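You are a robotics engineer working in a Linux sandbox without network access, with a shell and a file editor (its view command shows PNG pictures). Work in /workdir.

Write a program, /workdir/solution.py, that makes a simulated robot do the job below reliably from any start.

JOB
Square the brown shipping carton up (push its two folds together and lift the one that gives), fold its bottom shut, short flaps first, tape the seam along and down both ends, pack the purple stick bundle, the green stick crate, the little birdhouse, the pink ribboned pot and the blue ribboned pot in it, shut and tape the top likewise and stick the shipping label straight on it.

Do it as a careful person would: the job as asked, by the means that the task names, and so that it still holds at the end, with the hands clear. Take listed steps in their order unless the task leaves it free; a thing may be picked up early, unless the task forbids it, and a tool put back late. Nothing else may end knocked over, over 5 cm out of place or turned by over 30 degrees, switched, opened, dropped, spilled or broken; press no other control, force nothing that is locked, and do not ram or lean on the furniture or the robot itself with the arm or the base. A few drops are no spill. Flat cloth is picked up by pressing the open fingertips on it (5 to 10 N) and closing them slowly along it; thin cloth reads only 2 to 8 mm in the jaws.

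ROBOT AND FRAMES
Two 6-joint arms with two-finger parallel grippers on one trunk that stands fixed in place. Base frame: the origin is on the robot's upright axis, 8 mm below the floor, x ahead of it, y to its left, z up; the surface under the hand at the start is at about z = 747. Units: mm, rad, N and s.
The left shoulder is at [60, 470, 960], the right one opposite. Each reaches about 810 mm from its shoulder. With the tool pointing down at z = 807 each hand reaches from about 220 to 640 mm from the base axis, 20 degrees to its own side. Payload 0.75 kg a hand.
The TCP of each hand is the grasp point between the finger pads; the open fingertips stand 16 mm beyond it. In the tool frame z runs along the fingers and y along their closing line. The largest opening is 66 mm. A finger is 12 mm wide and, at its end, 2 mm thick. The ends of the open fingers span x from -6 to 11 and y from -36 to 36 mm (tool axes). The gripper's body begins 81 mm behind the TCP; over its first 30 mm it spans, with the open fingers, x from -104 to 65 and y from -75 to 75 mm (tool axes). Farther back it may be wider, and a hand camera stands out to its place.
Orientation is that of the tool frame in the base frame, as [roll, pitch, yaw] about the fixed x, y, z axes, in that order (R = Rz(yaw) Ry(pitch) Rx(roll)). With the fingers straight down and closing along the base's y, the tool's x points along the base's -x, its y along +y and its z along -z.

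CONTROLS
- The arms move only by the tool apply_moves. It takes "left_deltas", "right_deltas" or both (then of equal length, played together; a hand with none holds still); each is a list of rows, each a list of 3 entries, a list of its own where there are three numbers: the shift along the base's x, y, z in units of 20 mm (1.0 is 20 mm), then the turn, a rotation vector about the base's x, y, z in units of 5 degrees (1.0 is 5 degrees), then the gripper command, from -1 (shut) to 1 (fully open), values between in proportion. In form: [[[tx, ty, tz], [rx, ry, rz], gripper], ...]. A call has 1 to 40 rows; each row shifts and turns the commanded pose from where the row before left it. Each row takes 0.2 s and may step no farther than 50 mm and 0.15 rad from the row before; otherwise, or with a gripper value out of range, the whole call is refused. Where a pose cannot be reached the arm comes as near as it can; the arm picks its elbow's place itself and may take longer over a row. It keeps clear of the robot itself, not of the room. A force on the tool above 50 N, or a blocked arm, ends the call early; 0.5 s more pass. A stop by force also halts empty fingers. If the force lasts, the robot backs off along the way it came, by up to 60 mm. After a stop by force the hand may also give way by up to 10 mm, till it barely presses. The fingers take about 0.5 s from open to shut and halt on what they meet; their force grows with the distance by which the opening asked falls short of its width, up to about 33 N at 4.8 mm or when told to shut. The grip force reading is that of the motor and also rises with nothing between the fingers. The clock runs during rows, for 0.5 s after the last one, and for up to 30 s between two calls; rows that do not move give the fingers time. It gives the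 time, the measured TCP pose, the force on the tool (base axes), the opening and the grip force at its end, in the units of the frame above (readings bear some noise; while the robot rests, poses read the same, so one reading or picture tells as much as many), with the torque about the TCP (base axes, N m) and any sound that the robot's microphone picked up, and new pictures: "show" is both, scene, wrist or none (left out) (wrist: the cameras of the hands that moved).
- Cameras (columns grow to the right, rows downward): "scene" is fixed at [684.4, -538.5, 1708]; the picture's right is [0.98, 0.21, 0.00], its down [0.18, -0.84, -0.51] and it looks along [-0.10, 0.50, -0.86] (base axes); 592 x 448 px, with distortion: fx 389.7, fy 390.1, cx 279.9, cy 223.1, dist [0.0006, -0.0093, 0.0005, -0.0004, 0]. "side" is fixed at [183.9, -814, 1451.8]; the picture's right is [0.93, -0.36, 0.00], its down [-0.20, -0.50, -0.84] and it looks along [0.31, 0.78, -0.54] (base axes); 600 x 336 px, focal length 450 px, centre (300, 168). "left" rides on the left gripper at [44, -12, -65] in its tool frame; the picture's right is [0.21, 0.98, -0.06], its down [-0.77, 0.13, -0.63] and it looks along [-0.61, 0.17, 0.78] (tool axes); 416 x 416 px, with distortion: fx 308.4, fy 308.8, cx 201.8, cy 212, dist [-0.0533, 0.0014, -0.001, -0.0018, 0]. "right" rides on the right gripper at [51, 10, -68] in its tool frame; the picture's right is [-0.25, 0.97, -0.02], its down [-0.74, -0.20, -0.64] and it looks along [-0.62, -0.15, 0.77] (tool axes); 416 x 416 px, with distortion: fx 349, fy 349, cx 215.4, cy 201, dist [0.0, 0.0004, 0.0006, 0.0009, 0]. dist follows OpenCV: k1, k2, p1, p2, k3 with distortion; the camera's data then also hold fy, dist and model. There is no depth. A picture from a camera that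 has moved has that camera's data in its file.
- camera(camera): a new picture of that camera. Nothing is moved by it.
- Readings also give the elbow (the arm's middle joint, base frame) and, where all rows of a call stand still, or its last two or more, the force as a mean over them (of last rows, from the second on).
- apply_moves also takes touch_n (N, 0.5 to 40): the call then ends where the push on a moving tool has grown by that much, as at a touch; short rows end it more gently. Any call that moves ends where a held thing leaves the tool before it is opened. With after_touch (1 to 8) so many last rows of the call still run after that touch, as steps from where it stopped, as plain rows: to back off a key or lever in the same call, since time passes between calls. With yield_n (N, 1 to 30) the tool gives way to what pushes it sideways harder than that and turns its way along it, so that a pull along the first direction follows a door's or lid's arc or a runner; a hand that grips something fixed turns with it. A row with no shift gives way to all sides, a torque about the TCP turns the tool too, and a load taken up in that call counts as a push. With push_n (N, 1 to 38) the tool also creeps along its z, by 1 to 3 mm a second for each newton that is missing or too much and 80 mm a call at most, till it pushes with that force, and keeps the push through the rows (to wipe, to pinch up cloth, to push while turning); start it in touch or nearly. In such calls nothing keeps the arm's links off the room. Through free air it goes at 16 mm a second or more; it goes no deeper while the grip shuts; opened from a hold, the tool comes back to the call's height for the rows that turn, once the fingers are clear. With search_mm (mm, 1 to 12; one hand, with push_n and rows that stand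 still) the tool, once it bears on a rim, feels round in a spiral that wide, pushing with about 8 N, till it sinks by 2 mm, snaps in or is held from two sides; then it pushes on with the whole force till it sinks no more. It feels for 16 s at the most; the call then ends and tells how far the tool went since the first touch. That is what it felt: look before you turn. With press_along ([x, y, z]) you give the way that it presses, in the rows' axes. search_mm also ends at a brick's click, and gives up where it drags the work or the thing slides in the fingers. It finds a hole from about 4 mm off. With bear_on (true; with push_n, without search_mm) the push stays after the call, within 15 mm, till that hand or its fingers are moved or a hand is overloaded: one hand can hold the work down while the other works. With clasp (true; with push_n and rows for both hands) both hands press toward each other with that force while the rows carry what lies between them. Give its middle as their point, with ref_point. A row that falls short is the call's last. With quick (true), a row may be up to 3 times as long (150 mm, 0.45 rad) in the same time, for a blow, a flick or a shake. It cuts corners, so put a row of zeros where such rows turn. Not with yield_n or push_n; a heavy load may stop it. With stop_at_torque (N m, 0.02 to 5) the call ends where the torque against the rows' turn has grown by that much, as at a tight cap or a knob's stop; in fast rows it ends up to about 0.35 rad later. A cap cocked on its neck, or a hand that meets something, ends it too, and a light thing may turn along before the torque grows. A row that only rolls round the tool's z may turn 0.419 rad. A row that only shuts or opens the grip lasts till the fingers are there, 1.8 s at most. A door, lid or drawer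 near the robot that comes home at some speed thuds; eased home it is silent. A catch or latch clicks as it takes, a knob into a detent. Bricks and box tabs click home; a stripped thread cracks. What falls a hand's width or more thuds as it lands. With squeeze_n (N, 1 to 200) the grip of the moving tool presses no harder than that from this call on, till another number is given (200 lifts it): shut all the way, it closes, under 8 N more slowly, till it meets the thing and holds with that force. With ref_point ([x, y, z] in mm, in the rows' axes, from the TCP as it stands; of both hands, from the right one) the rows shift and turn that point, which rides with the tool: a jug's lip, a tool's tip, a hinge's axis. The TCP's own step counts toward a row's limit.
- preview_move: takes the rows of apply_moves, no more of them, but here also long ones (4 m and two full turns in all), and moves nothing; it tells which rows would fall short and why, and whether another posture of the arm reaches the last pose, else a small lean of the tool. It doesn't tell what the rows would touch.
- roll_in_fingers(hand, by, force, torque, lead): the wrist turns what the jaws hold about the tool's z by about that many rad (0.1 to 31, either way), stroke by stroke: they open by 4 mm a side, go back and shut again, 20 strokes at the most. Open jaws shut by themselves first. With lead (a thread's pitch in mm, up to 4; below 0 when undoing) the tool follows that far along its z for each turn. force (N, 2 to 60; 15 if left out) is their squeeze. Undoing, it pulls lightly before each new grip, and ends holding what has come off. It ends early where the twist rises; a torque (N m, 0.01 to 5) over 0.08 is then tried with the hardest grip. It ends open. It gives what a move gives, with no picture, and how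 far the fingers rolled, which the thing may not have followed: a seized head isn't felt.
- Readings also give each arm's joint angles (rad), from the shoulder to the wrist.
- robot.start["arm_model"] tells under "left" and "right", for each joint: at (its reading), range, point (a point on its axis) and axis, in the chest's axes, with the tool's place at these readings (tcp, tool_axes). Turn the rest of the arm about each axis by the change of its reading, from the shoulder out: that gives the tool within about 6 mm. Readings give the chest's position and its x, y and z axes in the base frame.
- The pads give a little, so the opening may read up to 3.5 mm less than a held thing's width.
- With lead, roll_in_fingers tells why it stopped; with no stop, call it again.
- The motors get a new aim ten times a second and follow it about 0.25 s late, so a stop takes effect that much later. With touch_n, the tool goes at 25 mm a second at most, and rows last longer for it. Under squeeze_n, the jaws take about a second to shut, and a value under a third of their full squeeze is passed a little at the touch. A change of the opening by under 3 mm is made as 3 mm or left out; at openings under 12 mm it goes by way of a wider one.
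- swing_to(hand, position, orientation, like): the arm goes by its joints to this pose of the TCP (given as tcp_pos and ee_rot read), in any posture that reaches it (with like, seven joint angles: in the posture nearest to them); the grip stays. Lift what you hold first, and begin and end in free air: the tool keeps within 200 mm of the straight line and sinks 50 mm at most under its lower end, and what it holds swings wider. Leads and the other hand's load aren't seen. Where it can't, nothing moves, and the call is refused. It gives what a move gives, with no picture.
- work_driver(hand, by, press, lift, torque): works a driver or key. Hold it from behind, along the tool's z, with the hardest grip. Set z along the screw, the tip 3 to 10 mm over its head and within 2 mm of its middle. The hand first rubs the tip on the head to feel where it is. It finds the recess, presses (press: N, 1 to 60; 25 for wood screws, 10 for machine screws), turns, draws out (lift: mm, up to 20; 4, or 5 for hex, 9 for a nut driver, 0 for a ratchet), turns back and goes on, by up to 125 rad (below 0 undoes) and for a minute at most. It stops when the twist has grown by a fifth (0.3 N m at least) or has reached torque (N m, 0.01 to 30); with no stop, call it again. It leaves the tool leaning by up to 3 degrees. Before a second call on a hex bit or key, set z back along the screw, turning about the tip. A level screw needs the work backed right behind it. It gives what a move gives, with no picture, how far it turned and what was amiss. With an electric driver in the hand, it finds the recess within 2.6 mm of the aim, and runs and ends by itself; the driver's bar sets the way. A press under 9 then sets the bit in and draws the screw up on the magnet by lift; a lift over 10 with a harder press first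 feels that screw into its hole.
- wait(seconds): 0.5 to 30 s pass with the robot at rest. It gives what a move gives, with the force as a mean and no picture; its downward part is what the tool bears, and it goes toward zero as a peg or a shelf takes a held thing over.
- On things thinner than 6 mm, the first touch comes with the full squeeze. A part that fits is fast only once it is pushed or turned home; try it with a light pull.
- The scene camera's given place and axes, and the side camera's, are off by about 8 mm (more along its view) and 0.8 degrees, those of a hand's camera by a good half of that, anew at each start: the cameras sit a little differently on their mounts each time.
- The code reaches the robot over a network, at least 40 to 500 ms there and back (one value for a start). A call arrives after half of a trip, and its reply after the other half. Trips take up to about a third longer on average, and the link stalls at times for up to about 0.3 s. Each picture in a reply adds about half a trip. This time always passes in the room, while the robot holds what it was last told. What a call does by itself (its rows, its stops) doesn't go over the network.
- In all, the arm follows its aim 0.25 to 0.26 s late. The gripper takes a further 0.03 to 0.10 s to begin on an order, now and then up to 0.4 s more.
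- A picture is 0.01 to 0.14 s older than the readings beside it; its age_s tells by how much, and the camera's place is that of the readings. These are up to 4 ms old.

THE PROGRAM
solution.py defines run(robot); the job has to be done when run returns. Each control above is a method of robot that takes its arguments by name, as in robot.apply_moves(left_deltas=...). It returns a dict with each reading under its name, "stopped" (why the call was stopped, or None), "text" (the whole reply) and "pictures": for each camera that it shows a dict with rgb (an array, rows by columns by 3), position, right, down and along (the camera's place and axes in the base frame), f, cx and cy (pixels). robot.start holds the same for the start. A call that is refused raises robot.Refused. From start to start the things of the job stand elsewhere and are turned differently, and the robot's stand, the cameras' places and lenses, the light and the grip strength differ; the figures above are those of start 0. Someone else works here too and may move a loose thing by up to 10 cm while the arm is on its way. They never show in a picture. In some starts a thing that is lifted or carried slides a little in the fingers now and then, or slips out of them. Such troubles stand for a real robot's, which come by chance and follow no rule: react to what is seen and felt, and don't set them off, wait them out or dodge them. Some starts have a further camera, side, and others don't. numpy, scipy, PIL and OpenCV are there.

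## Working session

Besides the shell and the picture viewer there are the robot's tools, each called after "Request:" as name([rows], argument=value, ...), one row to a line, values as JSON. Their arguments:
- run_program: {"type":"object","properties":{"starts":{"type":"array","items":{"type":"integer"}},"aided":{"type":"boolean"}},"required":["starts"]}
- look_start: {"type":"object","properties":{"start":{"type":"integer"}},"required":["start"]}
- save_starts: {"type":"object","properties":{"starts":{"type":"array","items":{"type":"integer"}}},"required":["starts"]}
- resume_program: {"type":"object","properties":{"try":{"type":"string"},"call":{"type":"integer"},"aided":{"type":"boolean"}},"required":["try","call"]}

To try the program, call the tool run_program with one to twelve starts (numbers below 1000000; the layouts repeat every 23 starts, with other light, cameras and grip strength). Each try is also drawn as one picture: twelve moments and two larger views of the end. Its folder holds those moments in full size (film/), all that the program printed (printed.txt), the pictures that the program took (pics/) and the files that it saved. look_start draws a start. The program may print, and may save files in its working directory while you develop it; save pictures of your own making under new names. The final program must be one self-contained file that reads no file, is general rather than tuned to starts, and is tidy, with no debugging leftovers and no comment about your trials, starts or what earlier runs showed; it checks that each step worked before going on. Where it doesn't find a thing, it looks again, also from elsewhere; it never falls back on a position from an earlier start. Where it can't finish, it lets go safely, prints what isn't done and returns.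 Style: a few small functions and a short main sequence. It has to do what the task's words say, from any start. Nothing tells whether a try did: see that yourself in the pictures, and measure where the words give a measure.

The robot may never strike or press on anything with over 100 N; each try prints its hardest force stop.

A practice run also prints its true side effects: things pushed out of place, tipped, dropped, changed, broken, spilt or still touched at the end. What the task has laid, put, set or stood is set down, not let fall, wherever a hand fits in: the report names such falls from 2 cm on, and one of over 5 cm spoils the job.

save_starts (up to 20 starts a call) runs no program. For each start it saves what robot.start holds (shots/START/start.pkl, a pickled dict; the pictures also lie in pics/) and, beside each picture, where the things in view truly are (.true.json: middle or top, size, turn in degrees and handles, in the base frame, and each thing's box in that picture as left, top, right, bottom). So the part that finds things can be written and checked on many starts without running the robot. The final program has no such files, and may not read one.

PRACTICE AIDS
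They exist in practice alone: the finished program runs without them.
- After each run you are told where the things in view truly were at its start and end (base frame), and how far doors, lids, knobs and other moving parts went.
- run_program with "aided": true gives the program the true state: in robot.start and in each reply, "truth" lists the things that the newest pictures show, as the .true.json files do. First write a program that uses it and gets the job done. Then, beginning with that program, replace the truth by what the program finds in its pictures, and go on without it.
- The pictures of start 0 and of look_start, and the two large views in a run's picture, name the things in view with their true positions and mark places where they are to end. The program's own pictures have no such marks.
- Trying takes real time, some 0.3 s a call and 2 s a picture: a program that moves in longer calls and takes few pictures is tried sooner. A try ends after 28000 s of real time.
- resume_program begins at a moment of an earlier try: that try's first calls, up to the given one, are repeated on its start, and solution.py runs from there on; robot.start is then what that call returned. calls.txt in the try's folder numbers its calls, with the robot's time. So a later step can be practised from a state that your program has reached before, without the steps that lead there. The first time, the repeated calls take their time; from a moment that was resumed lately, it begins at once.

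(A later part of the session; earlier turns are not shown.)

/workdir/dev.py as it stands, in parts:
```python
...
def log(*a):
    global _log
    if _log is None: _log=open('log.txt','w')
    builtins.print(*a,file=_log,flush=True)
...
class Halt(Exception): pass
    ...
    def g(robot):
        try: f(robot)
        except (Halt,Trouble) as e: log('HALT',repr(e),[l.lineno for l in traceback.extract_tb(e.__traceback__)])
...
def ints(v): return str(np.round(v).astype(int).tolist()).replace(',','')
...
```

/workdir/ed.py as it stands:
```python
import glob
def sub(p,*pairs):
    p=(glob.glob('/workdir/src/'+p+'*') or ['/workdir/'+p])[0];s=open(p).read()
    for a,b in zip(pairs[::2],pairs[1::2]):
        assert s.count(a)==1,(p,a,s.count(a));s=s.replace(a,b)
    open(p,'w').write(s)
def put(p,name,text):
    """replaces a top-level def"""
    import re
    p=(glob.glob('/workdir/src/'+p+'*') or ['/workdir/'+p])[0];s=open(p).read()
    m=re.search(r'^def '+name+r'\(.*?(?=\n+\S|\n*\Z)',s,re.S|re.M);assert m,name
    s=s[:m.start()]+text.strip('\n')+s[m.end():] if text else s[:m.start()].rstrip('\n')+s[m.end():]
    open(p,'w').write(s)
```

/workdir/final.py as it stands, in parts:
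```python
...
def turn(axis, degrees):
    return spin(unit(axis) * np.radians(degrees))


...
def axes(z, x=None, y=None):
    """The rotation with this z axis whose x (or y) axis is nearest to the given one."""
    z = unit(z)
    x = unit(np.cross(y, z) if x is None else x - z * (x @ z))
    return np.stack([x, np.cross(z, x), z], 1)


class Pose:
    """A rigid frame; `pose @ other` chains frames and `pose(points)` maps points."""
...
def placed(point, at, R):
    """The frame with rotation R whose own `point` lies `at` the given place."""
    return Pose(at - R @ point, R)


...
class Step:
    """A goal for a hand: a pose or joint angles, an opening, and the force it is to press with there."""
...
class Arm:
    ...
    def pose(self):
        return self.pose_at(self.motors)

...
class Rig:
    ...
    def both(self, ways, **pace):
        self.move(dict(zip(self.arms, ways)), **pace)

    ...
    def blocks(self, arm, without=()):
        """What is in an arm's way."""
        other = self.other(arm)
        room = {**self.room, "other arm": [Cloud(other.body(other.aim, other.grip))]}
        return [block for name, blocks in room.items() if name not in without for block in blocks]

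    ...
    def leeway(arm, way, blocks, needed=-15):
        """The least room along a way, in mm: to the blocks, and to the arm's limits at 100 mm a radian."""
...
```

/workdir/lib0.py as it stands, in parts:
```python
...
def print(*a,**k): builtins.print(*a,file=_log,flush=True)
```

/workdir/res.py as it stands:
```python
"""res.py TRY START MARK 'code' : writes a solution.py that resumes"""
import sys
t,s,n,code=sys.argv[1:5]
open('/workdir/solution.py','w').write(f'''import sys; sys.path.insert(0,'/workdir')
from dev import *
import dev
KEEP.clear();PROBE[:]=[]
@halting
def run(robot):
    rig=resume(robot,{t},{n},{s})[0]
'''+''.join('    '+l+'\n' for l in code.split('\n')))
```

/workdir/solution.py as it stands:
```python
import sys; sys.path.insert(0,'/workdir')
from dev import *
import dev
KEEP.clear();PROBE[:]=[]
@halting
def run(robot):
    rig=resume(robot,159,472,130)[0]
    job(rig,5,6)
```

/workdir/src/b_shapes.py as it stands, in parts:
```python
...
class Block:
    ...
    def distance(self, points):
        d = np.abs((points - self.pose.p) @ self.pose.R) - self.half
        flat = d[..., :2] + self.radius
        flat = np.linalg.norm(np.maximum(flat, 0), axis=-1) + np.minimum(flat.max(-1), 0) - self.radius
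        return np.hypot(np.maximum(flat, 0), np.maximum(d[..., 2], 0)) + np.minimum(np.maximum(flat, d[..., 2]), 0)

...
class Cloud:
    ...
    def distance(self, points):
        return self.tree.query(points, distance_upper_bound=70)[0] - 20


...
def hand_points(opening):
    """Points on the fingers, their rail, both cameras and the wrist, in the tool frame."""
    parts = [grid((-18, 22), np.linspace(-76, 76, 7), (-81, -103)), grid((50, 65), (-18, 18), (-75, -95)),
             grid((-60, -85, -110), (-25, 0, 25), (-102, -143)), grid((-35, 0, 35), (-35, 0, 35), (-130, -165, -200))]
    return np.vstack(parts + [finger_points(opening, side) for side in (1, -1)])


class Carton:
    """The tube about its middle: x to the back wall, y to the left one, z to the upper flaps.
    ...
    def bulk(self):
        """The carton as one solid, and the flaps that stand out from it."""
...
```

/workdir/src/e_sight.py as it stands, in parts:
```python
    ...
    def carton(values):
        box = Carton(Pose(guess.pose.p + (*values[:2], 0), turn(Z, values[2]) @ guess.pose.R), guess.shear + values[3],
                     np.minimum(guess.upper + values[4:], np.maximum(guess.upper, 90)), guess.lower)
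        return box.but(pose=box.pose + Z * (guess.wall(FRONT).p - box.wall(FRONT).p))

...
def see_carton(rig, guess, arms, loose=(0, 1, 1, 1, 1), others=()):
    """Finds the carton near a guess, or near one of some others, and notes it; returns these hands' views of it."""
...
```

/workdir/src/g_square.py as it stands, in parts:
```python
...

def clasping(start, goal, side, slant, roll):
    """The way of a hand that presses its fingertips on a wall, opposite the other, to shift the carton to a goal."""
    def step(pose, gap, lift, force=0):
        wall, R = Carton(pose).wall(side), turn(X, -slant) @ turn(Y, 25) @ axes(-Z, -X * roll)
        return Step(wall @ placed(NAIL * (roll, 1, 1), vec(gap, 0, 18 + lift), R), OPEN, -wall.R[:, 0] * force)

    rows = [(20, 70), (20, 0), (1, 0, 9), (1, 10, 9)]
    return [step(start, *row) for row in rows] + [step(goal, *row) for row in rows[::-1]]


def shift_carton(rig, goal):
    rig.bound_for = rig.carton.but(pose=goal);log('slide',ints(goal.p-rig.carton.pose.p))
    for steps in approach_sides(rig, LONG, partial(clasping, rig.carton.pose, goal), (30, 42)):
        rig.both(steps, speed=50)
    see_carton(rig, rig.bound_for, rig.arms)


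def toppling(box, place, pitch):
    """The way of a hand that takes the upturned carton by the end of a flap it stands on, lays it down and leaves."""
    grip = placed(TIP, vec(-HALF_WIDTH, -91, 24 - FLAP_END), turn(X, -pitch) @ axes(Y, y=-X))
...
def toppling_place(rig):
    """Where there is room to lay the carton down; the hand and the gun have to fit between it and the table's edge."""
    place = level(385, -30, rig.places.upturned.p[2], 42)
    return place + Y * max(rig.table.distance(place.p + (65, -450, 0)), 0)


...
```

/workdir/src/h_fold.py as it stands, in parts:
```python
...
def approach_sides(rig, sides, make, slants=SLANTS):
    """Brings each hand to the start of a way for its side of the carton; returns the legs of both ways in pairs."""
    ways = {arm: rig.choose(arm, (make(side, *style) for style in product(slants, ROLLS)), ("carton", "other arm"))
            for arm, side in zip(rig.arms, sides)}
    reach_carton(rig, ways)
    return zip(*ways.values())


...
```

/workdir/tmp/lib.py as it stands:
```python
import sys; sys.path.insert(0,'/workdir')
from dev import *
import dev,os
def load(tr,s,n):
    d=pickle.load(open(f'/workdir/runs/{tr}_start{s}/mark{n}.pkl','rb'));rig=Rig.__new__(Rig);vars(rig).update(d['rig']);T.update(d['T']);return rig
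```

```bash
cd /workdir; python3 res.py 159 130 472 "box_watch()
goal=toppling_place(rig);rig.bound_for=rig.carton.but(pose=goal)
for steps in approach_sides(rig, LONG, partial(clasping, rig.carton.pose, goal), (30, 42)):
    rig.both(steps, speed=50);log([ints(a.pose.R[:,0]@rig.carton.pose.R*10) for a in rig.arms],T['carton']['centre'],[ints(rig.robot.last[a.name+'_contact_force']@rig.carton.pose.R) for a in rig.arms]);rig.robot.camera(camera='left');rig.robot.camera(camera='right')"; cat src/a_arm.py
```

```text
import re
from collections import namedtuple
from contextlib import suppress
from functools import lru_cache, partial
from itertools import combinations, product

import cv2
import numpy as np
from scipy import ndimage
from scipy.optimize import least_squares, minimize
from scipy.spatial import cKDTree
from scipy.spatial.transform import Rotation

X, Y, Z = np.eye(3)


class Trouble(Exception):
    """A step could not be done."""


def expect(condition, complaint):
    if not condition:
        raise Trouble(complaint)


# ---------------------------------------------------------------- geometry

def vec(*values):
    return np.array(values, float)


def unit(v):
    return np.asarray(v, float) / np.linalg.norm(v)


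def spin(rotvec):
    return cv2.Rodrigues(np.asarray(rotvec, float))[0]


def turn(axis, degrees):
    return spin(unit(axis) * np.radians(degrees))


def rotvec(matrix):
    return cv2.Rodrigues(matrix)[0][:, 0]


def axes(z, x=None, y=None):
    """The rotation with this z axis whose x (or y) axis is nearest to the given one."""
    z = unit(z)
    x = unit(np.cross(y, z) if x is None else x - z * (x @ z))
    return np.stack([x, np.cross(z, x), z], 1)


class Pose:
    """A rigid frame; `pose @ other` chains frames and `pose(points)` maps points."""

    def __init__(self, p=(0, 0, 0), R=np.eye(3)):
        self.p, self.R = np.array(p, float), np.array(R, float)

    def __matmul__(self, other):
        return Pose(self(other.p), self.R @ other.R)

    def __call__(self, points):
        return np.asarray(points, float) @ self.R.T + self.p

    def __add__(self, shift):
        return Pose(self.p + shift, self.R)

    @property
    def inv(self):
        return Pose(-self.p @ self.R, self.R.T)

    @property
    def yaw(self):
        return np.degrees(np.arctan2(self.R[1, 0], self.R[0, 0]))

    def toward(self, other, part):
        return Pose(self.p + (other.p - self.p) * part, spin(rotvec(other.R @ self.R.T) * part) @ self.R)


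def placed(point, at, R):
    """The frame with rotation R whose own `point` lies `at` the given place."""
    return Pose(at - R @ point, R)


def apart(a, b):
    """How far two poses differ, in mm at a hand's width from their origins."""
    return np.linalg.norm(a.p - b.p) + 50 * np.linalg.norm(a.R - b.R)


# ---------------------------------------------------------------- arms

UPPER_ARM, FOREARM, HAND, ELBOW_CRANK, REACH, EASY_REACH = 305.9, 300.0, 199.7, 0.1974, 598, 540
JOINT_MIN = vec(-3.054, -1.815, 0.21, -3.054, -1.832, -3.054)
JOINT_MAX = vec(3.054, 1.221, 3.106, 3.054, 2.199, 3.054)
JOINT_FRICTION = np.radians([0.24, 0.7, 0.55, 0.28, 0.33, 0.3])
JOINT_SAG = np.radians([0, 0.22, 0.1, 0.9, 0.4, 0])
JOINT_STIFFNESS = vec(150, 270, 270, 95, 95, 20)
OPEN, ROW_SECONDS = 66.0, 0.2
TIP, NO_LOAD = vec(0, 0, 16), (0.0, (0, 0, 0))


def forward(q):
    """The tool's pose and the elbow's place, from the shoulder."""
    waist = spin(Z * q[0])
    elbow = waist @ spin(Y * (q[1] + ELBOW_CRANK))[:, 2] * UPPER_ARM
    forearm = waist @ spin(Y * (q[1] + q[2]))
    R = forearm @ spin(Z * q[3]) @ spin(Y * q[4]) @ spin(Z * q[5])
    return Pose(elbow + forearm[:, 2] * FOREARM + R[:, 2] * HAND, R), elbow


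def inverse(pose):
    """The joint angles for a tool pose from the shoulder, with the wrist bent either way."""
    wrist = pose.p - pose.R[:, 2] * HAND
    bend = np.arccos(np.clip((wrist @ wrist - UPPER_ARM ** 2 - FOREARM ** 2) / (2 * UPPER_ARM * FOREARM), -1, 1))
    lift = np.arctan2(np.hypot(*wrist[:2]), wrist[2])
    lift -= np.arctan2(FOREARM * np.sin(bend), UPPER_ARM + FOREARM * np.cos(bend))
    waist = np.arctan2(wrist[1], wrist[0])
    M = (spin(Z * waist) @ spin(Y * (lift + bend))).T @ pose.R
    return [vec(waist, lift - ELBOW_CRANK, bend + ELBOW_CRANK, np.arctan2(s * M[1, 2], s * M[0, 2]),
                s * np.arccos(np.clip(M[2, 2], -1, 1)), np.arctan2(s * M[2, 1], -s * M[2, 0])) for s in (1, -1)]


def joint_margin(q):
    return min((q - JOINT_MIN).min(), (JOINT_MAX - q).min())


def slack(q):
    """How far the joints are from their limits, the arm from being stretched out and the hand from the forearm."""
    bracket = np.arccos(-0.88 * np.sin(q[4]) * np.cos(q[5]) - 0.46 * np.cos(q[4]))
    return min(joint_margin(q) - 0.04, q[2] - 0.52, bracket - 0.5)


def stride(a, b):
    """The step between two postures, in rows."""
    p, q = forward(a)[0], forward(b)[0]
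    return max(np.abs(b - a).max() / 0.22, np.linalg.norm(q.p - p.p) / 44, np.linalg.norm(q.R - p.R) / 0.186)


def joint_torque(q, load, force, at):
    """N m on each joint from the arm's weight with a load (kg, place), and from a force at a point of the tool."""
    tool, elbow = forward(q)
    wrist = tool.p - tool.R[:, 2] * HAND
    across, along = spin(Z * q[0])[:, 1], unit(wrist - elbow)
    points = np.array([Z * 0, Z * 0, elbow, wrist, wrist, wrist])
    hinges = np.array([Z, across, across, along, spin(along * q[3]) @ across, tool.R[:, 2]])
    masses = [(0.8, elbow * 0.7, 2), (0.74, elbow + (wrist - elbow) * 0.63, 3), (0.67, tool((-10, 0, -110)), 6),
              (load[0], tool(load[1]), 6)]
    levers = sum(kg * (place - points) * (np.arange(6) < carriers)[:, None] for kg, place, carriers in masses)
    weight = 9.81e-3 * (levers[:, 0] * hinges[:, 1] - levers[:, 1] * hinges[:, 0])
    return weight, 1e-3 * (np.cross(hinges, tool(at) - points) @ force)


class Step:
    """A goal for a hand: a pose or joint angles, an opening, and the force it is to press with there."""

    def __init__(self, to=None, grip=None, force=(0, 0, 0)):
        self.to, self.grip, self.force = to, grip, np.array(force, float)

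    @classmethod
    def of(cls, goal):
        return goal if isinstance(goal, cls) else cls(grip=goal) if goal is None or np.isscalar(goal) else cls(goal)


def steps_of(way):
    """A way is a list of steps, poses, openings and pauses, or a list of legs that are such lists."""
    return [step for leg in way for step in steps_of(leg)] if isinstance(way, (list, tuple)) else [Step.of(way)]


class Arm:
    """One arm: its calibration, its aim, and the lead that its soft joints need."""

    def __init__(self, name, reply):
        self.name, self.side = name, 1 if name == "left" else -1
        self.signs = vec(-self.side, 1, 1, -self.side, 1, -self.side)
        self.mount = vec(60, 470 * self.side, 960)
        self.base, self.offsets = Pose(self.mount), np.zeros(6)
        self.unload()
        self.read(reply)
        self.grip, self.camera = self.width, Camera(self, reply["pictures"][name])
        self.restart()

    def unload(self):
        self.held = self.hold = self.gripped_width = None
        self.load, self.contact, self.cargo = NO_LOAD, TIP, TIP

    def read(self, reply):
        self.motors = np.array(reply[self.name + "_joint angles"])[[0, 1, 3, 4, 5, 6]] * self.signs
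        self.told = Pose(reply[self.name + "_tcp_pos"],
                         Rotation.from_euler("xyz", reply[self.name + "_ee_rot"]).as_matrix())
        self.width = reply[self.name + "_grip_width"]

    def restart(self):
        """Takes the measured pose as the aim, as the robot does after a stop."""
        self.aim, self.sure = self.motors.copy(), False
        sag = 0.85 * JOINT_SAG * joint_torque(self.motors, NO_LOAD, Z * 0, TIP)[0]
        self.command = forward(self.motors - sag)[0] + self.mount
        self.drag, self.trim, self.force = np.zeros(6), np.zeros(6), np.zeros(3)

    @property
    def row(self):
        return self.aim, self.grip, self.force

    @property
    def idle_grip(self):
        return 0 if self.held else OPEN

    def pose_at(self, motors):
        return self.base @ forward(motors + self.offsets)[0]

    @property
    def pose(self):
        return self.pose_at(self.motors)

    @property
    def goal(self):
        return self.pose_at(self.aim)

    def postures(self, pose):
        return [q - self.offsets for q in inverse(self.base.inv @ pose)]

    def solve(self, pose, near):
        q = self.postures(pose)[int(near[4] + self.offsets[4] < 0)]
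        return q + 2 * np.pi * np.round((near - q) / (2 * np.pi))

    def trace(self, way):
        """The least slack along a way in the better posture, with the joint angles and openings that it passes."""
        steps, opening = [], self.grip
        for step in steps_of(way):
            opening = opening if step.grip is None else step.grip
            steps.append((steps[-1][0] if step.to is None else step.to, opening))
        options = []
        for first in self.postures(steps[0][0]):
            rows, least = [(first, steps[0][1])], min(slack(first), 2.5 * abs(first[4]) - 0.1)
            for (a, _), (b, opening) in zip(steps, steps[1:]):
                count = int(np.linalg.norm(a.R - b.R) / 0.3 + np.linalg.norm(a.p - b.p) / 25) + 1
                for part in np.arange(1, count + 1) / count if least > -0.5 else ():
                    q = self.solve(a.toward(b, part), rows[-1][0])
                    least = min(least, slack(q), 2.5 * q[4] * np.sign(first[4]) - 0.1, 0.5 - abs(q[3] - rows[-1][0][3]) / 4)
                    rows.append((q, opening))
            options.append((min(least, 0.3) - 0.01 * abs(first[3]), rows))
        return max(options, key=lambda option: option[0])

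    def body(self, q, opening):
        """Points on the forearm, the hand and what it holds."""
        tool, elbow = forward(q + self.offsets)
        forearm = Pose(elbow, spin(Z * q[0]) @ spin(Y * (q[1] + q[2])))
        held = self.width if opening == 0 == self.grip else 0
        points = [forearm(FOREARM_POINTS), tool(hand_points(round(max(opening, held)))), tool(self.cargo)]
        return self.base(np.vstack(points))

    def seconds(self, row, step, speed, rate):
        q, grip, force = row
        if step.to is None:
            return 0
        a, b = self.pose_at(q), step.to if isinstance(step.to, Pose) else self.pose_at(step.to)
        angle = np.linalg.norm(rotvec(b.R @ a.R.T) if isinstance(step.to, Pose) else step.to - q)
        return max(np.linalg.norm(b.p - a.p) / speed, np.degrees(angle) / rate, np.linalg.norm(step.force - force) / 20)

    def leg(self, row, step, count):
        """So many rows of (joint angles, opening, force) from this row to the step; poses in a straight line."""
        q, grip, force = row
        if step.to is None:
            return [(q, grip if step.grip is None else step.grip, force)] * count
        start, rows = self.pose_at(q), []
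        for part in np.arange(1, count + 1) / count:
            if isinstance(step.to, Pose):
                q = self.solve(start.toward(step.to, part), q)
                if joint_margin(q) < -0.03 or q[2] < JOINT_MIN[2] + 0.02:
                    raise Trouble(f"the {self.name} arm cannot reach {np.round(step.to.p)}")
            else:
                q = row[0] + (step.to - row[0]) * part
            opening = grip if step.grip is None else grip + (step.grip - grip) * part
            rows.append((q, opening, force + (step.force - force) * part))
        return rows

    def correct(self):
        """A joint that fell short gets more lead; one that went too far is led the other way."""
        miss = self.aim - self.motors
        way = np.sign(miss) * (np.abs(miss) > 0.0015)
        self.trim = np.clip(self.trim + miss * (way * self.drag > 0.7), -0.03, 0.03)
        self.drag = np.where(way, way, self.drag)

    def rows_to(self, q, grip, force):
        """The shift and turn of the command that bring the motors to q, against friction and gravity."""
        step = q - self.aim
        self.drag += (np.sign(step) - self.drag) * (1 - np.exp(-np.abs(step) / 0.005))
        self.trim *= np.exp(-np.abs(step).max() / 0.5)
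        torque, push = joint_torque(q, self.load, force, self.contact)
        friction = JOINT_FRICTION + np.radians(0.08) * abs(torque[1]) * vec(0, 1, 0, 0, 0, 0)
        lead = self.drag * friction - JOINT_SAG * torque + push / JOINT_STIFFNESS + self.trim
        command = forward(np.clip(q + lead, JOINT_MIN + 0.02, JOINT_MAX - 0.02))[0] + self.mount
        shift, twist = command.p - self.command.p, rotvec(command.R @ self.command.R.T)
        part = 1 / max(1, np.linalg.norm(shift) / 49, np.linalg.norm(twist) / 0.148)
        self.aim, self.command, self.grip, self.force = q, self.command.toward(command, part), grip, force
        return [(shift * part / 20).tolist(), (np.degrees(twist) * part / 5).tolist(),
                float(np.clip(2 * grip / OPEN - 1, -1, 1))]
```

Request:
resume_program(try="159_start130", call=472, aided=true)

```text
start 130: the program ran to its end; ended at 1034 s after 44 calls; force stops 0; side effects: none; picture: runs/164_start130/film.png
truly, at the start (base frame, mm): brown shipping carton middle [430.0, 166.0, 739.0], turned -83.0 degrees; purple stick bundle middle [391.0, 466.0, 749.0], turned -142.0 degrees; brown shipping carton inside top [385.0, 161.0, 825.0], turned -83.0 degrees; green stick crate middle [623.0, 100.0, 753.0], turned -50.0 degrees; little birdhouse middle [326.0, 334.0, 768.0], turned 167.0 degrees; pink ribboned pot middle [628.0, 271.0, 767.0], turned -175.0 degrees; blue ribboned pot middle [523.0, 345.0, 767.0], turned 66.0 degrees; shipping label middle [676.0, -223.0, 812.0], turned -83.0 degrees; ribbon post middle [510.0, -630.0, 791.0], turned -83.0 degrees; orange satin reel middle [517.0, -542.0, 745.0], turned -124.0 degrees; teal satin reel middle [446.0, -472.0, 745.0], turned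 -117.0 degrees; stick tray middle [701.0, -516.0, 749.0], turned -81.0 degrees; brown shipping carton left wall middle [426.0, 201.0, 746.0], turned to 2.0 degrees (shut 90.0, open 0.0); brown shipping carton left top flap middle [515.0, 212.0, 746.0], turned to 0.0 degrees (shut 90.0, open 0.0); brown shipping carton left bottom flap middle [336.0, 191.0, 746.0], turned to 0.0 degrees (shut 90.0, open 0.0); brown shipping carton front top flap middle [523.0, 177.0, 739.0], turned to 0.0 degrees (shut 90.0, open 0.0)
truly, at the end (base frame, mm): brown shipping carton middle [365.0, -46.0, 873.0], turned -47.0 degrees; purple stick bundle middle [391.0, 466.0, 749.0], turned -142.0 degrees; brown shipping carton inside top [428.0, 13.0, 918.0], turned -47.0 degrees; green stick crate middle [623.0, 100.0, 753.0], turned -50.0 degrees; little birdhouse middle [326.0, 334.0, 768.0], turned 167.0 degrees; pink ribboned pot middle [628.0, 271.0, 767.0], turned -175.0 degrees; blue ribboned pot middle [523.0, 345.0, 767.0], turned 66.0 degrees; shipping label middle [676.0, -223.0, 812.0], turned -83.0 degrees; brown shipping carton front bottom flap middle [396.0, -17.0, 924.0], turned to 90.2 degrees (shut 90.0, open 0.0); brown shipping carton back bottom flap middle [463.0, 40.0, 924.0], turned to 90.2 degrees (shut 90.0, open 0.0); brown shipping carton left bottom flap middle [375.0, 69.0, 920.0], turned to 90.0 degrees (shut 90.0, open 0.0); brown shipping carton back wall middle [494.0, 70.0, 873.0], turned to 91.5 degrees (shut 90.0, open 0.0); brown shipping carton left wall middle [346.0, 101.0, 873.0], turned to 88.5 degrees (shut 90.0, open 0.0); brown shipping carton right bottom flap middle [484.0, -45.0, 920.0], turned to 90.0 degrees (shut 90.0, open 0.0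); brown shipping carton front top flap middle [365.0, -46.0, 780.0], turned to 0.4 degrees (shut 90.0, open 0.0); brown shipping carton back top flap middle [492.0, 67.0, 780.0], turned to 3.9 degrees (shut 90.0, open 0.0)
truly, parts that move: brown shipping carton left wall turns from 90 (shut) to 0 (open) degrees: 2 at the start, 2 to 88.6 on the way, 88.5 at the end; brown shipping carton left top flap turns from 90 (shut) to 0 (open) degrees: 0 at the start, 0 to 0 on the way, 0 at the end; brown shipping carton left bottom flap turns from 90 (shut) to 0 (open) degrees: 0 at the start, 0 to 90 on the way, 90 at the end; brown shipping carton front top flap turns from 90 (shut) to 0 (open) degrees: 0 at the start, -4.4 to 1.4 on the way, 0.4 at the end; brown shipping carton front bottom flap turns from 90 (shut) to 0 (open) degrees: 90.2 at the start, 90.2 to 90.2 on the way, 90.2 at the end; brown shipping carton right bottom flap turns from 90 (shut) to 0 (open) degrees: 90 at the start, 90 to 90 on the way, 90 at the end; brown shipping carton back bottom flap turns from 90 (shut) to 0 (open) degrees: 90.3 at the start, 90.2 to 90.3 on the way, 90.2 at the end; brown shipping carton back wall turns from 90 (shut) to 0 (open) degrees: 91.4 at the start, 91.4 to 91.5 on the way, 91.5 at the end
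```

```bash
cd /workdir; cut -c1-170 runs/164_start130/log.txt | head -50; ls runs/164_start130/pics | tr '\n' ' '; cat src/b_shapes.py
```

```text
  b 480 [0 4] 0 bbf=90 fbf=90 lbf=90 rbf=90 | [0 -1 -1] [0 1 1] 66.1
  b 483 [0 4] 0 bbf=90 fbf=90 lbf=90 rbf=90 | [0 -1 -1] [0 1 1] 66.1
484 near 0.98
  b 486 [0 4] 0 bbf=90 fbf=90 lbf=90 rbf=90 | [0 -1 -1] [0 1 1] 66.1
['[-9 2 4]', '[9 -2 4]'] [320.0, -91.0, 873.0] ['[-1 7 0]', '[1 0 -8]']
  b 490 [0 4] 0 bbf=90 fbf=90 lbf=90 rbf=90 | [-1 -1 -2] [-1 0 0] 66.1
['[-9 2 4]', '[9 -2 4]'] [320.0, -91.0, 873.0] ['[1 -4 6]', '[2 0 6]']
  b 494 [-1 4] 0 bbf=90 fbf=90 lbf=90 rbf=90 | [1 1 -6] [0 0 -1] 66.1
['[-9 2 4]', '[9 -2 4]'] [320.0, -92.0, 875.0] ['[14 -18 -4]', '[-25 0 1]']
  b 498 [2 4] 0 bbf=90 fbf=90 lbf=90 rbf=90 | [2 0 -3] [1 0 -1] 66.1
['[-9 2 4]', '[9 -2 4]'] [321.0, -90.0, 874.0] ['[10 -2 -8]', '[-13 -1 -9]']
  b 502 [69 5] -1 bbf=90 fbf=90 lbf=90 rbf=90 | [2 1 -1] [2 1 3] 66.1
['[-9 2 4]', '[9 -3 4]'] [369.0, -42.0, 873.0] ['[14 -16 -5]', '[-26 -3 4]']
  b 506 [71 5] -1 bbf=90 fbf=90 lbf=90 rbf=90 | [4 1 -2] [3 5 12] 66.1
['[-9 2 4]', '[9 -3 4]'] [370.0, -41.0, 874.0] ['[12 -3 6]', '[-13 -1 14]']
  b 510 [64 4] -1 bbf=90 fbf=90 lbf=90 rbf=90 | [2 -1 -1] [1 1 1] 66.1
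['[-9 2 4]', '[9 -2 4]'] [365.0, -46.0, 873.0] ['[-7 15 0]', '[15 2 -3]']
  b 514 [64 4] -1 bbf=90 fbf=90 lbf=90 rbf=90 | [3 0 1] [0 2 2] 66.1
['[-9 2 4]', '[9 -2 4]'] [365.0, -46.0, 873.0] ['[-1 -1 -8]', '[1 0 -8]']
524_right.json 524_right.png 532_scene.json 532_scene.png 533_left.json 533_left.png 535_scene.json 535_scene.png 536_right.json 536_right.png 538_scene.json 538_scene.png 539_left.json 539_left.png 540_right.json 540_right.png 542_scene.json 542_scene.png 543_left.json 543_left.png 544_right.json 544_right.png 546_scene.json 546_scene.png 547_left.json 547_left.png 548_right.json 548_right.png 550_scene.json 550_scene.png 551_left.json 551_left.png 552_right.json 552_right.png 554_scene.json 554_scene.png 555_left.json 555_left.png 556_right.json 556_right.png 558_scene.json 558_scene.png 559_left.json 559_left.png 560_right.json 560_right.png 562_scene.json 562_scene.png 563_left.json 563_left.png 564_right.json 564_right.png 566_scene.json 566_scene.png 567_left.json 567_left.png 568_right.json 568_right.png 

# ---------------------------------------------------------------- shapes

DOWN = axes(-Z, -X)
CARD, HALF_WIDTH, HALF_LENGTH, RIM, FLAP_END = 3.5, 86.7, 121.7, 47.0, 136.0
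LID = RIM + 1.5 * CARD
BACK, LEFT, FRONT, RIGHT = range(4)
LONG, SHORT, SHUT = [BACK, FRONT], [LEFT, RIGHT], (90, 90, 90, 90)


class Block:
    """A box about the origin of a frame, its upright edges rounded by some radius."""

    def __init__(self, pose, size, radius=0):
        self.pose, self.half, self.radius = pose, np.array(size, float) / 2, radius

    def distance(self, points):
        d = np.abs((points - self.pose.p) @ self.pose.R) - self.half
        flat = d[..., :2] + self.radius
        flat = np.linalg.norm(np.maximum(flat, 0), axis=-1) + np.minimum(flat.max(-1), 0) - self.radius
        return np.hypot(np.maximum(flat, 0), np.maximum(d[..., 2], 0)) + np.minimum(np.maximum(flat, d[..., 2]), 0)

    def outline(self, *levels):
        """Points round the block at levels from -1 (its foot) to 1 (its top)."""
        angles = np.radians(np.arange(0, 360, 30 if self.radius else 45))
        ways = np.stack([np.cos(angles), np.sin(angles), 0 * angles], 1)
        ring = np.sign(ways.round(3)) * (self.half - self.radius) + ways * self.radius
        return self.pose(np.vstack([ring + Z * self.half * level for level in levels]))

    def filling(self):
        return self.pose(grid(*(np.linspace(-half, half, int(half / 10) + 2) for half in self.half)))


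class Cloud:
    """A body that is known by points on it."""

    def __init__(self, points):
        self.tree = cKDTree(points)

    def distance(self, points):
        return self.tree.query(points, distance_upper_bound=70)[0] - 20


def clearance(points, blocks):
    """The least distance of each set of points from the blocks."""
    return np.min([block.distance(points).min(-1) for block in blocks], 0)


def grid(xs, ys, zs):
    return np.stack(np.meshgrid(xs, ys, zs, indexing="ij"), -1).reshape(-1, 3).astype(float)


FOREARM_POINTS = grid((-25, 25), (-30, 30), np.linspace(30, 300, 8))


def finger_points(opening, side):
    widths = [(z, np.interp(z, (-48, 16), (27, 6)), np.interp(z, (-48, 16), (26, 3))) for z in (16, 6, -6, -20, -34, -48, -65)]
    return np.vstack([grid((-half, 0, half), side * (opening / 2 + vec(0, thick)), (z,)) for z, half, thick in widths])


@lru_cache
def hand_points(opening):
    """Points on the fingers, their rail, both cameras and the wrist, in the tool frame."""
    parts = [grid((-18, 22), np.linspace(-76, 76, 7), (-81, -103)), grid((50, 65), (-18, 18), (-75, -95)),
             grid((-60, -85, -110), (-25, 0, 25), (-102, -143)), grid((-35, 0, 35), (-35, 0, 35), (-130, -165, -200))]
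    return np.vstack(parts + [finger_points(opening, side) for side in (1, -1)])


class Carton:
    """The tube about its middle: x to the back wall, y to the left one, z to the upper flaps.

    Shear and flap angles are in degrees; a flap counts inward from the plane of its wall."""

    def __init__(self, pose, shear=0, upper=(0, 0, 0, 0), lower=(0, 0, 0, 0)):
        self.pose, self.shear, self.upper, self.lower = pose, shear, np.array(upper, float), np.array(lower, float)

    def but(self, **changes):
        return Carton(**{**vars(self), **changes})

    def wall(self, side):
        """The middle of a wall, with x pointing out of the carton."""
        skew, R = turn(Z, -self.shear), turn(Z, 90 * side)
        if side in (BACK, FRONT):
            return self.pose @ Pose(skew @ R @ X * HALF_WIDTH, R)
        return self.pose @ Pose(R @ X * HALF_LENGTH, skew @ R)

    def flap(self, side, angle, end=1):
        """The middle of a flap's hinge, with z along the flap and x out of its outer face."""
        height = RIM + CARD * (side in (BACK, FRONT))
        return self.wall(side) @ Pose(Z * height * end, turn(X, 90 - 90 * end) @ turn(Y, -angle))

    def panels(self):
        """The corners of each wall and flap."""
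        panels = []
        for side, half in enumerate((HALF_LENGTH, HALF_WIDTH) * 2):
            flap = grid((-1, 1), (3 - half, half - 3), (0, 84 + CARD * (side % 2)))
            panels += [self.wall(side)(grid((-1, 1), (-half, half), (-50, 50))),
                       self.flap(side, self.upper[side])(flap), self.flap(side, self.lower[side], -1)(flap)]
        return panels

    def bulk(self):
        """The carton as one solid, and the flaps that stand out from it."""
        top, foot = (max(LID, RIM + 89 * np.cos(np.radians(angles)).max()) for angles in (self.upper, self.lower))
        skew = 2 * HALF_WIDTH * abs(np.sin(np.radians(self.shear)))
        size = (2 * HALF_WIDTH + CARD, 2 * HALF_LENGTH + CARD + skew, top + foot)
        return [Block(self.pose @ Pose(Z * (top - foot) / 2), size)] + [
            Block(self.flap(side, angle) @ Pose((-15, 0, 44)), (34, 240 - 70 * (side % 2), 88))
            for side, angle in enumerate(self.upper) if angle < 0]

    def lining(self):
        """The walls and upper flaps, thickened outward, for work inside the carton."""
        return [Block(frame @ Pose((40 - CARD / 2, 0, middle)), (80, 240 - 70 * (side % 2), height)) for side in range(4)
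                for frame, middle, height in ((self.wall(side), 0, 100), (self.flap(side, self.upper[side]), 44, 88))]
```

```bash
cd /workdir; python3 - <<'E'
from ed import *
put('g_','clasping','''def clasping(start, goal, side, slant, roll):
    """The way of a hand that presses its fingertips on a wall, opposite the other, to shift the carton to a goal."""
    def step(pose, gap, lift, force=0):
        wall, R = Carton(pose).wall(side), turn(X, -slant) @ turn(Y, 25) @ axes(-Z, -X * roll)
        return Step(wall @ placed(NAIL * (roll, 1, 1), vec(gap, 0, 12 + lift), R), OPEN, -wall.R[:, 0] * force)

    rows = [(20, 76), (20, 0), (1, 0, 6)]
    return [step(start, *row) for row in rows] + [step(goal, *row) for row in rows[::-1]]
''')
put('g_','shift_carton','''def shift_carton(rig, goal):
    """Shifts the carton across and then lengthwise; the edges of the fingertips push, but do not grip."""
    for sides, slants, along in ((LONG, (30, 42), Y), (SHORT, SLANTS, X)):
        start = rig.carton.pose
        rig.bound_for = rig.carton.but(pose=goal @ Pose(along * goal.inv(start.p)));log('slide',ints(rig.bound_for.pose.p-start.p))
        for steps in approach_sides(rig, sides, partial(clasping, start, rig.bound_for.pose), slants):
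            rig.both(steps, speed=50)
        see_carton(rig, rig.bound_for, rig.arms)
''')
E
cat > tmp/q8.py <<'E'
from lib import *
round=lambda v:int(max(v,-999))
for tr,s,n,goal in ((159,130,472,None),(159,117,431,None),(159,126,426,None),(159,135,452,None),(159,117,1093,110),(159,135,1037,110)):
  rig=load(tr,s,n);b=rig.carton.pose;g=b+Y*goal if goal else toppling_place(rig)
  m=g@Pose(Y*g.inv(b.p))
  print(s,n,ints(g.p-b.p),*[[round(rig.leeway(arm,clasping(a,e,side,*st),rig.blocks(arm,('carton','other arm')))) for st in product(sl,ROLLS)] for sides,sl,a,e in (((BACK,FRONT),(30,42),b,m),((LEFT,RIGHT),SLANTS,m,g)) for arm,side in zip(rig.arms,sides)])
box=Carton(Pose(),upper=SHUT)
for side in (BACK,LEFT):
  print([round(min(box.bulk()[0].distance(s.to(hand_points(66)[hand_points(66)[:,2]<-30])).min() for s in clasping(box.pose,box.pose,side,*st))) for st in product((0,15,30,42),ROLLS)])
E
python3 tmp/q8.py
```

```text
130 472 [-2 102 0] [29, 29, 29, 29] [27, 29, 29, 29] [-2, 29, 27, 29, 19, 29, 29, 29, 29, 29] [-999, -999, -999, -999, -3, -3, -999, -999, 29, 29]
117 431 [-15 102 0] [29, 29, 29, 29] [27, 29, 29, 29] [0, 29, 27, 29, 25, 29, 29, 29, 29, 29] [-999, -999, -999, -999, -10, -10, -999, -999, 29, 29]
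126 426 [-8 91 0] [29, 29, 29, 28] [27, 29, 29, 29] [-4, 29, 27, 29, 21, 29, 29, 29, 29, 29] [-999, -999, -999, -999, 6, 6, -999, -999, 29, 29]
135 452 [-8 71 0] [29, 29, 29, 29] [27, 29, 29, 29] [0, 29, 27, 29, 16, 29, 29, 29, 29, 29] [-999, -999, -999, -999, 18, 18, -999, -999, 29, 29]
117 1093 [0 110 0] [29, 29, 28, 27] [-17, -17, -20, -20] [25, 25, 13, 13, 20, 29, -3, -4, 18, 29] [-999, -999, -999, -999, -999, -999, -999, -999, 7, 7]
135 1037 [0 110 0] [21, 21, 21, 21] [5, 5, 4, 4] [11, 29, 13, 13, 25, 29, 0, 0, 29, 29] [-999, -999, -999, -999, -10, -10, -999, -999, -13, -13]
[13, 13, 7, 7, 7, 7, 7, 7]
[13, 13, 7, 7, 7, 7, 7, 7]
```

```bash
cd /workdir; python3 - <<'E'
from ed import *
sub('g_','for sides, slants, along in ((LONG, (30, 42), Y), (SHORT, SLANTS, X)):','for sides, along in ((LONG, Y), (SHORT, X)):','rig.bound_for.pose), slants):','rig.bound_for.pose), (30, -30, 42, -42)):')
E
python3 res.py 159 130 472 "job(rig,5,6)"
```

```text
(no output)
```

Request:
resume_program(try="159_start130", call=472, aided=true)

```text
start 130: the program ran to its end; ended at 1284 s after 134 calls; force stops 0; side effects: none; picture: runs/165_start130/film.png
truly, at the start (base frame, mm): brown shipping carton middle [430.0, 166.0, 739.0], turned -83.0 degrees; purple stick bundle middle [391.0, 466.0, 749.0], turned -142.0 degrees; brown shipping carton inside top [385.0, 161.0, 825.0], turned -83.0 degrees; green stick crate middle [623.0, 100.0, 753.0], turned -50.0 degrees; little birdhouse middle [326.0, 334.0, 768.0], turned 167.0 degrees; pink ribboned pot middle [628.0, 271.0, 767.0], turned -175.0 degrees; blue ribboned pot middle [523.0, 345.0, 767.0], turned 66.0 degrees; shipping label middle [676.0, -223.0, 812.0], turned -83.0 degrees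; ribbon post middle [510.0, -630.0, 791.0], turned -83.0 degrees; orange satin reel middle [517.0, -542.0, 745.0], turned -124.0 degrees; teal satin reel middle [446.0, -472.0, 745.0], turned -117.0 degrees; stick tray middle [701.0, -516.0, 749.0], turned -81.0 degrees; brown shipping carton left wall middle [426.0, 201.0, 746.0], turned to 2.0 degrees (shut 90.0, open 0.0); brown shipping carton left top flap middle [515.0, 212.0, 746.0], turned to 0.0 degrees (shut 90.0, open 0.0); brown shipping carton left bottom flap middle [336.0, 191.0, 746.0], turned to 0.0 degrees (shut 90.0, open 0.0); brown shipping carton front top flap middle [523.0, 177.0, 739.0], turned to 0.0 degrees (shut 90.0, open 0.0)
truly, at the end (base frame, mm): brown shipping carton middle [431.0, 14.0, 789.0], turned -46.0 degrees; purple stick bundle middle [391.0, 466.0, 749.0], turned -142.0 degrees; brown shipping carton inside top [369.0, -46.0, 745.0], turned -46.0 degrees; green stick crate middle [623.0, 100.0, 753.0], turned -50.0 degrees; little birdhouse middle [326.0, 334.0, 768.0], turned 167.0 degrees; pink ribboned pot middle [628.0, 271.0, 767.0], turned -175.0 degrees; blue ribboned pot middle [523.0, 345.0, 767.0], turned 66.0 degrees; shipping label middle [676.0, -223.0, 812.0], turned -83.0 degrees; brown shipping carton left top flap middle [286.0, 40.0, 879.0], turned to -0.0 degrees (shut 90.0, open 0.0); brown shipping carton back top flap middle [309.0, -108.0, 883.0], turned to 1.0 degrees (shut 90.0, open 0.0); brown shipping carton front top flap middle [432.0, 15.0, 883.0], turned to -1.4 degrees (shut 90.0, open 0.0); brown shipping carton right top flap middle [449.0, -131.0, 879.0], turned to 9.0 degrees (shut 90.0, open 0.0); brown shipping carton left wall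 middle [286.0, 40.0, 789.0], turned to 88.5 degrees (shut 90.0, open 0.0); brown shipping carton back wall middle [309.0, -109.0, 789.0], turned to 91.5 degrees (shut 90.0, open 0.0); brown shipping carton right wall middle [454.0, -136.0, 789.0], turned to 88.5 degrees (shut 90.0, open 0.0); brown shipping carton left bottom flap middle [316.0, 10.0, 742.0], turned to 89.8 degrees (shut 90.0, open 0.0)
truly, parts that move: brown shipping carton left wall turns from 90 (shut) to 0 (open) degrees: 2 at the start, 2 to 88.6 on the way, 88.5 at the end; brown shipping carton left top flap turns from 90 (shut) to 0 (open) degrees: 0 at the start, 0 to 0 on the way, -0 at the end; brown shipping carton left bottom flap turns from 90 (shut) to 0 (open) degrees: 0 at the start, 0 to 90 on the way, 89.8 at the end; brown shipping carton front top flap turns from 90 (shut) to 0 (open) degrees: 0 at the start, -5.4 to 1.4 on the way, -1.4 at the end; brown shipping carton front bottom flap turns from 90 (shut) to 0 (open) degrees: 90.2 at the start, 90 to 90.2 on the way, 90 at the end; brown shipping carton right bottom flap turns from 90 (shut) to 0 (open) degrees: 90 at the start, 89.8 to 90 on the way, 89.8 at the end; brown shipping carton back bottom flap turns from 90 (shut) to 0 (open) degrees: 90.3 at the start, 90.1 to 90.3 on the way, 90.1 at the end; brown shipping carton back wall turns from 90 (shut) to 0 (open) degrees: 91.4 at the start, 91.4 to 91.5 on the way, 91.5 at the end
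```

```bash
cd /workdir; cut -c1-170 runs/165_start130/log.txt | head -50; nproc; cat both.sh an25.py; cat build.py; cat whole.py
```

```text
slide [50 45 0]
483 near 0.98
   unsettled 507 right [1 0 -3] [2 1 -2 1 -1] [0 -3 2 1 3] [-1 -1 -2 1 -1] [-1 0 4 -1 -5]
515 box [436 14 877] moved [-1 4] -0 shear 0 [90 88 85 90] 0.98 4
     true bbf=90 lbf=90 fbf=90 rbf=90 lsr=7 bw=91 walls off [3 -2 0] [1 -1 0] [0 0 0] [1 -1 0]
slide [-50 55 0]
525 near 0.99
549 box [389 67 877] moved [3 -2] 1 shear 0 [90 89 87 90] 0.97 4
     true bbf=90 lbf=90 fbf=90 rbf=90 lsr=7 bw=92 walls off [3 -2 0] [2 -1 0] [0 -1 0] [1 -2 0]
558 near 0.98
568 topple 2.3
579 near 0.98
580 flap 3.4
606 box [372 -48 793] moved [-6 0] -0 shear 0 [-2 1 1 11] 0.98 4
     true bbf=90 lbf=90 fbf=90 rbf=90 lsr=7 rtf=9 bw=92 walls off [2 -1 0] [0 0 0] [-1 2 0] [1 1 0]
== mark 606 5 turning it over 205s clock 1284
2
export OMP_NUM_THREADS=1; (python3 $1 ${2:-0 1 2 3 4 5} > tmp/o1 2>&1 &  python3 $1 ${3:-6 7 8 9 10 11} > tmp/o2 2>&1; wait); cat tmp/o1 tmp/o2
from an21 import *
blind()
for s in sys.argv[1:]:
    rig=stocked(s);rig.heard=[];rig.bound_for=None;height=rig.table.pose.p[2];exec(re.search(r'rig.places = .*\n.*',open('/workdir/src/e_sight.py').read())[0]);rig.gun_home=rig.things['tape gun']
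    o=[];dev.log=lambda *a:o.append(' '.join(map(str,a))) if not {'grip','flap','topple','   roller','   pinch','   end','tints','   miss','   closer 1.00','   peeled','   on lid'}&set(map(str,a[:2])) else 0
    dev.break_open=lambda rig,flat,h:rig.both(squeezing(flat,BREAKING)) or True
    LL=iter([None,dev.Pose(R=turn(Z,134))]);dev.label_on_lid=lambda rig:next(LL)
    def prep(rig):
        g=make_room(rig);sv=dev.overlook;dev.overlook=lambda *a:(remember(rig,'flat carton',g),sv(*a))[1];slide_flat(rig,g);dev.overlook=sv
    for what,step in JOB[1:int(os.environ.get('N',99))]:
        t=time.time()
        try: step(rig);time.time()-t>8 and o.append('<%s %.0f>'%(step.__name__,time.time()-t))
        except Trouble as e: o.append('TROUBLE %s %s'%(e,[l.name+str(l.lineno) for l in traceback.extract_tb(e.__traceback__)][1:]));break
    print(s,'; '.join(o).replace('   views ','v').replace(' ribboned','').replace(' stick',''),flush=True)
"""src/*.py -> final.py without the practice calls"""
import ast,glob,re
DEV={'log','probe','seen_log','carton_log','keep','gun_in_hand','stowed_log','trouble_log','dump','centred_log','settle_log','left_shot'}
src=''.join(open(f).read().rstrip('\n')+'\n' for f in sorted(glob.glob('/workdir/src/*.py')))
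lines=src.split('\n');cuts=[]
for n in ast.walk(ast.parse(src)):
    if isinstance(n,ast.Expr):
        v=n.value.values[-1] if isinstance(n.value,ast.BoolOp) else n.value
        if isinstance(v,ast.Call) and getattr(v.func,'id','') in DEV: assert n.lineno==n.end_lineno;cuts.append((n.lineno-1,n.col_offset,n.end_col_offset))
for k,a,b in sorted(cuts,reverse=True):
    l=lines[k];head,tail=l[:a],l[b:]
    l=head[:-1]+tail if head.endswith(';') else head+tail.lstrip(';')
    lines[k]=l if l.strip() else None
out='\n'.join(l for l in lines if l is not None);compile(out,'final','exec');open('/workdir/final.py','w').write(out)
assert not DEV&set(re.findall(r'(?<![\w.])(\w+)\(',out)),DEV&set(re.findall(r'(?<![\w.])(\w+)\(',out))
print(out.count('\n'),'lines; long:',sum(len(l)>130 for l in out.split('\n')),'semicolons:',[l for l in out.split('\n') if re.search(r';\S',l)])
import sys; sys.path.insert(0,'/workdir')
from dev import *
KEEP.clear();HALT.clear();PROBE[:]=[]
@halting
def run(robot):
    job(setup(robot))
```

```bash
cd /workdir; python3 build.py; rm -rf /tmp/src_166; cp -r src /tmp/src_166; sh both.sh an25.py "0 1 2 3 4 5 6 7 8 9 10 11" "12 13 14 15 16 17 18 19 20 21 22" >/dev/null; grep -ho "^[0-9]* \|TROUBLE.*\|Error.*" tmp/o1 tmp/o2 | tr '\n' ' '
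```

```text
2066 lines; long: 0 semicolons: []
0  1  2  3  4  5  6  7  8  9  10  11  12  13  14  15  16  17  18  19  20  21  22  
```

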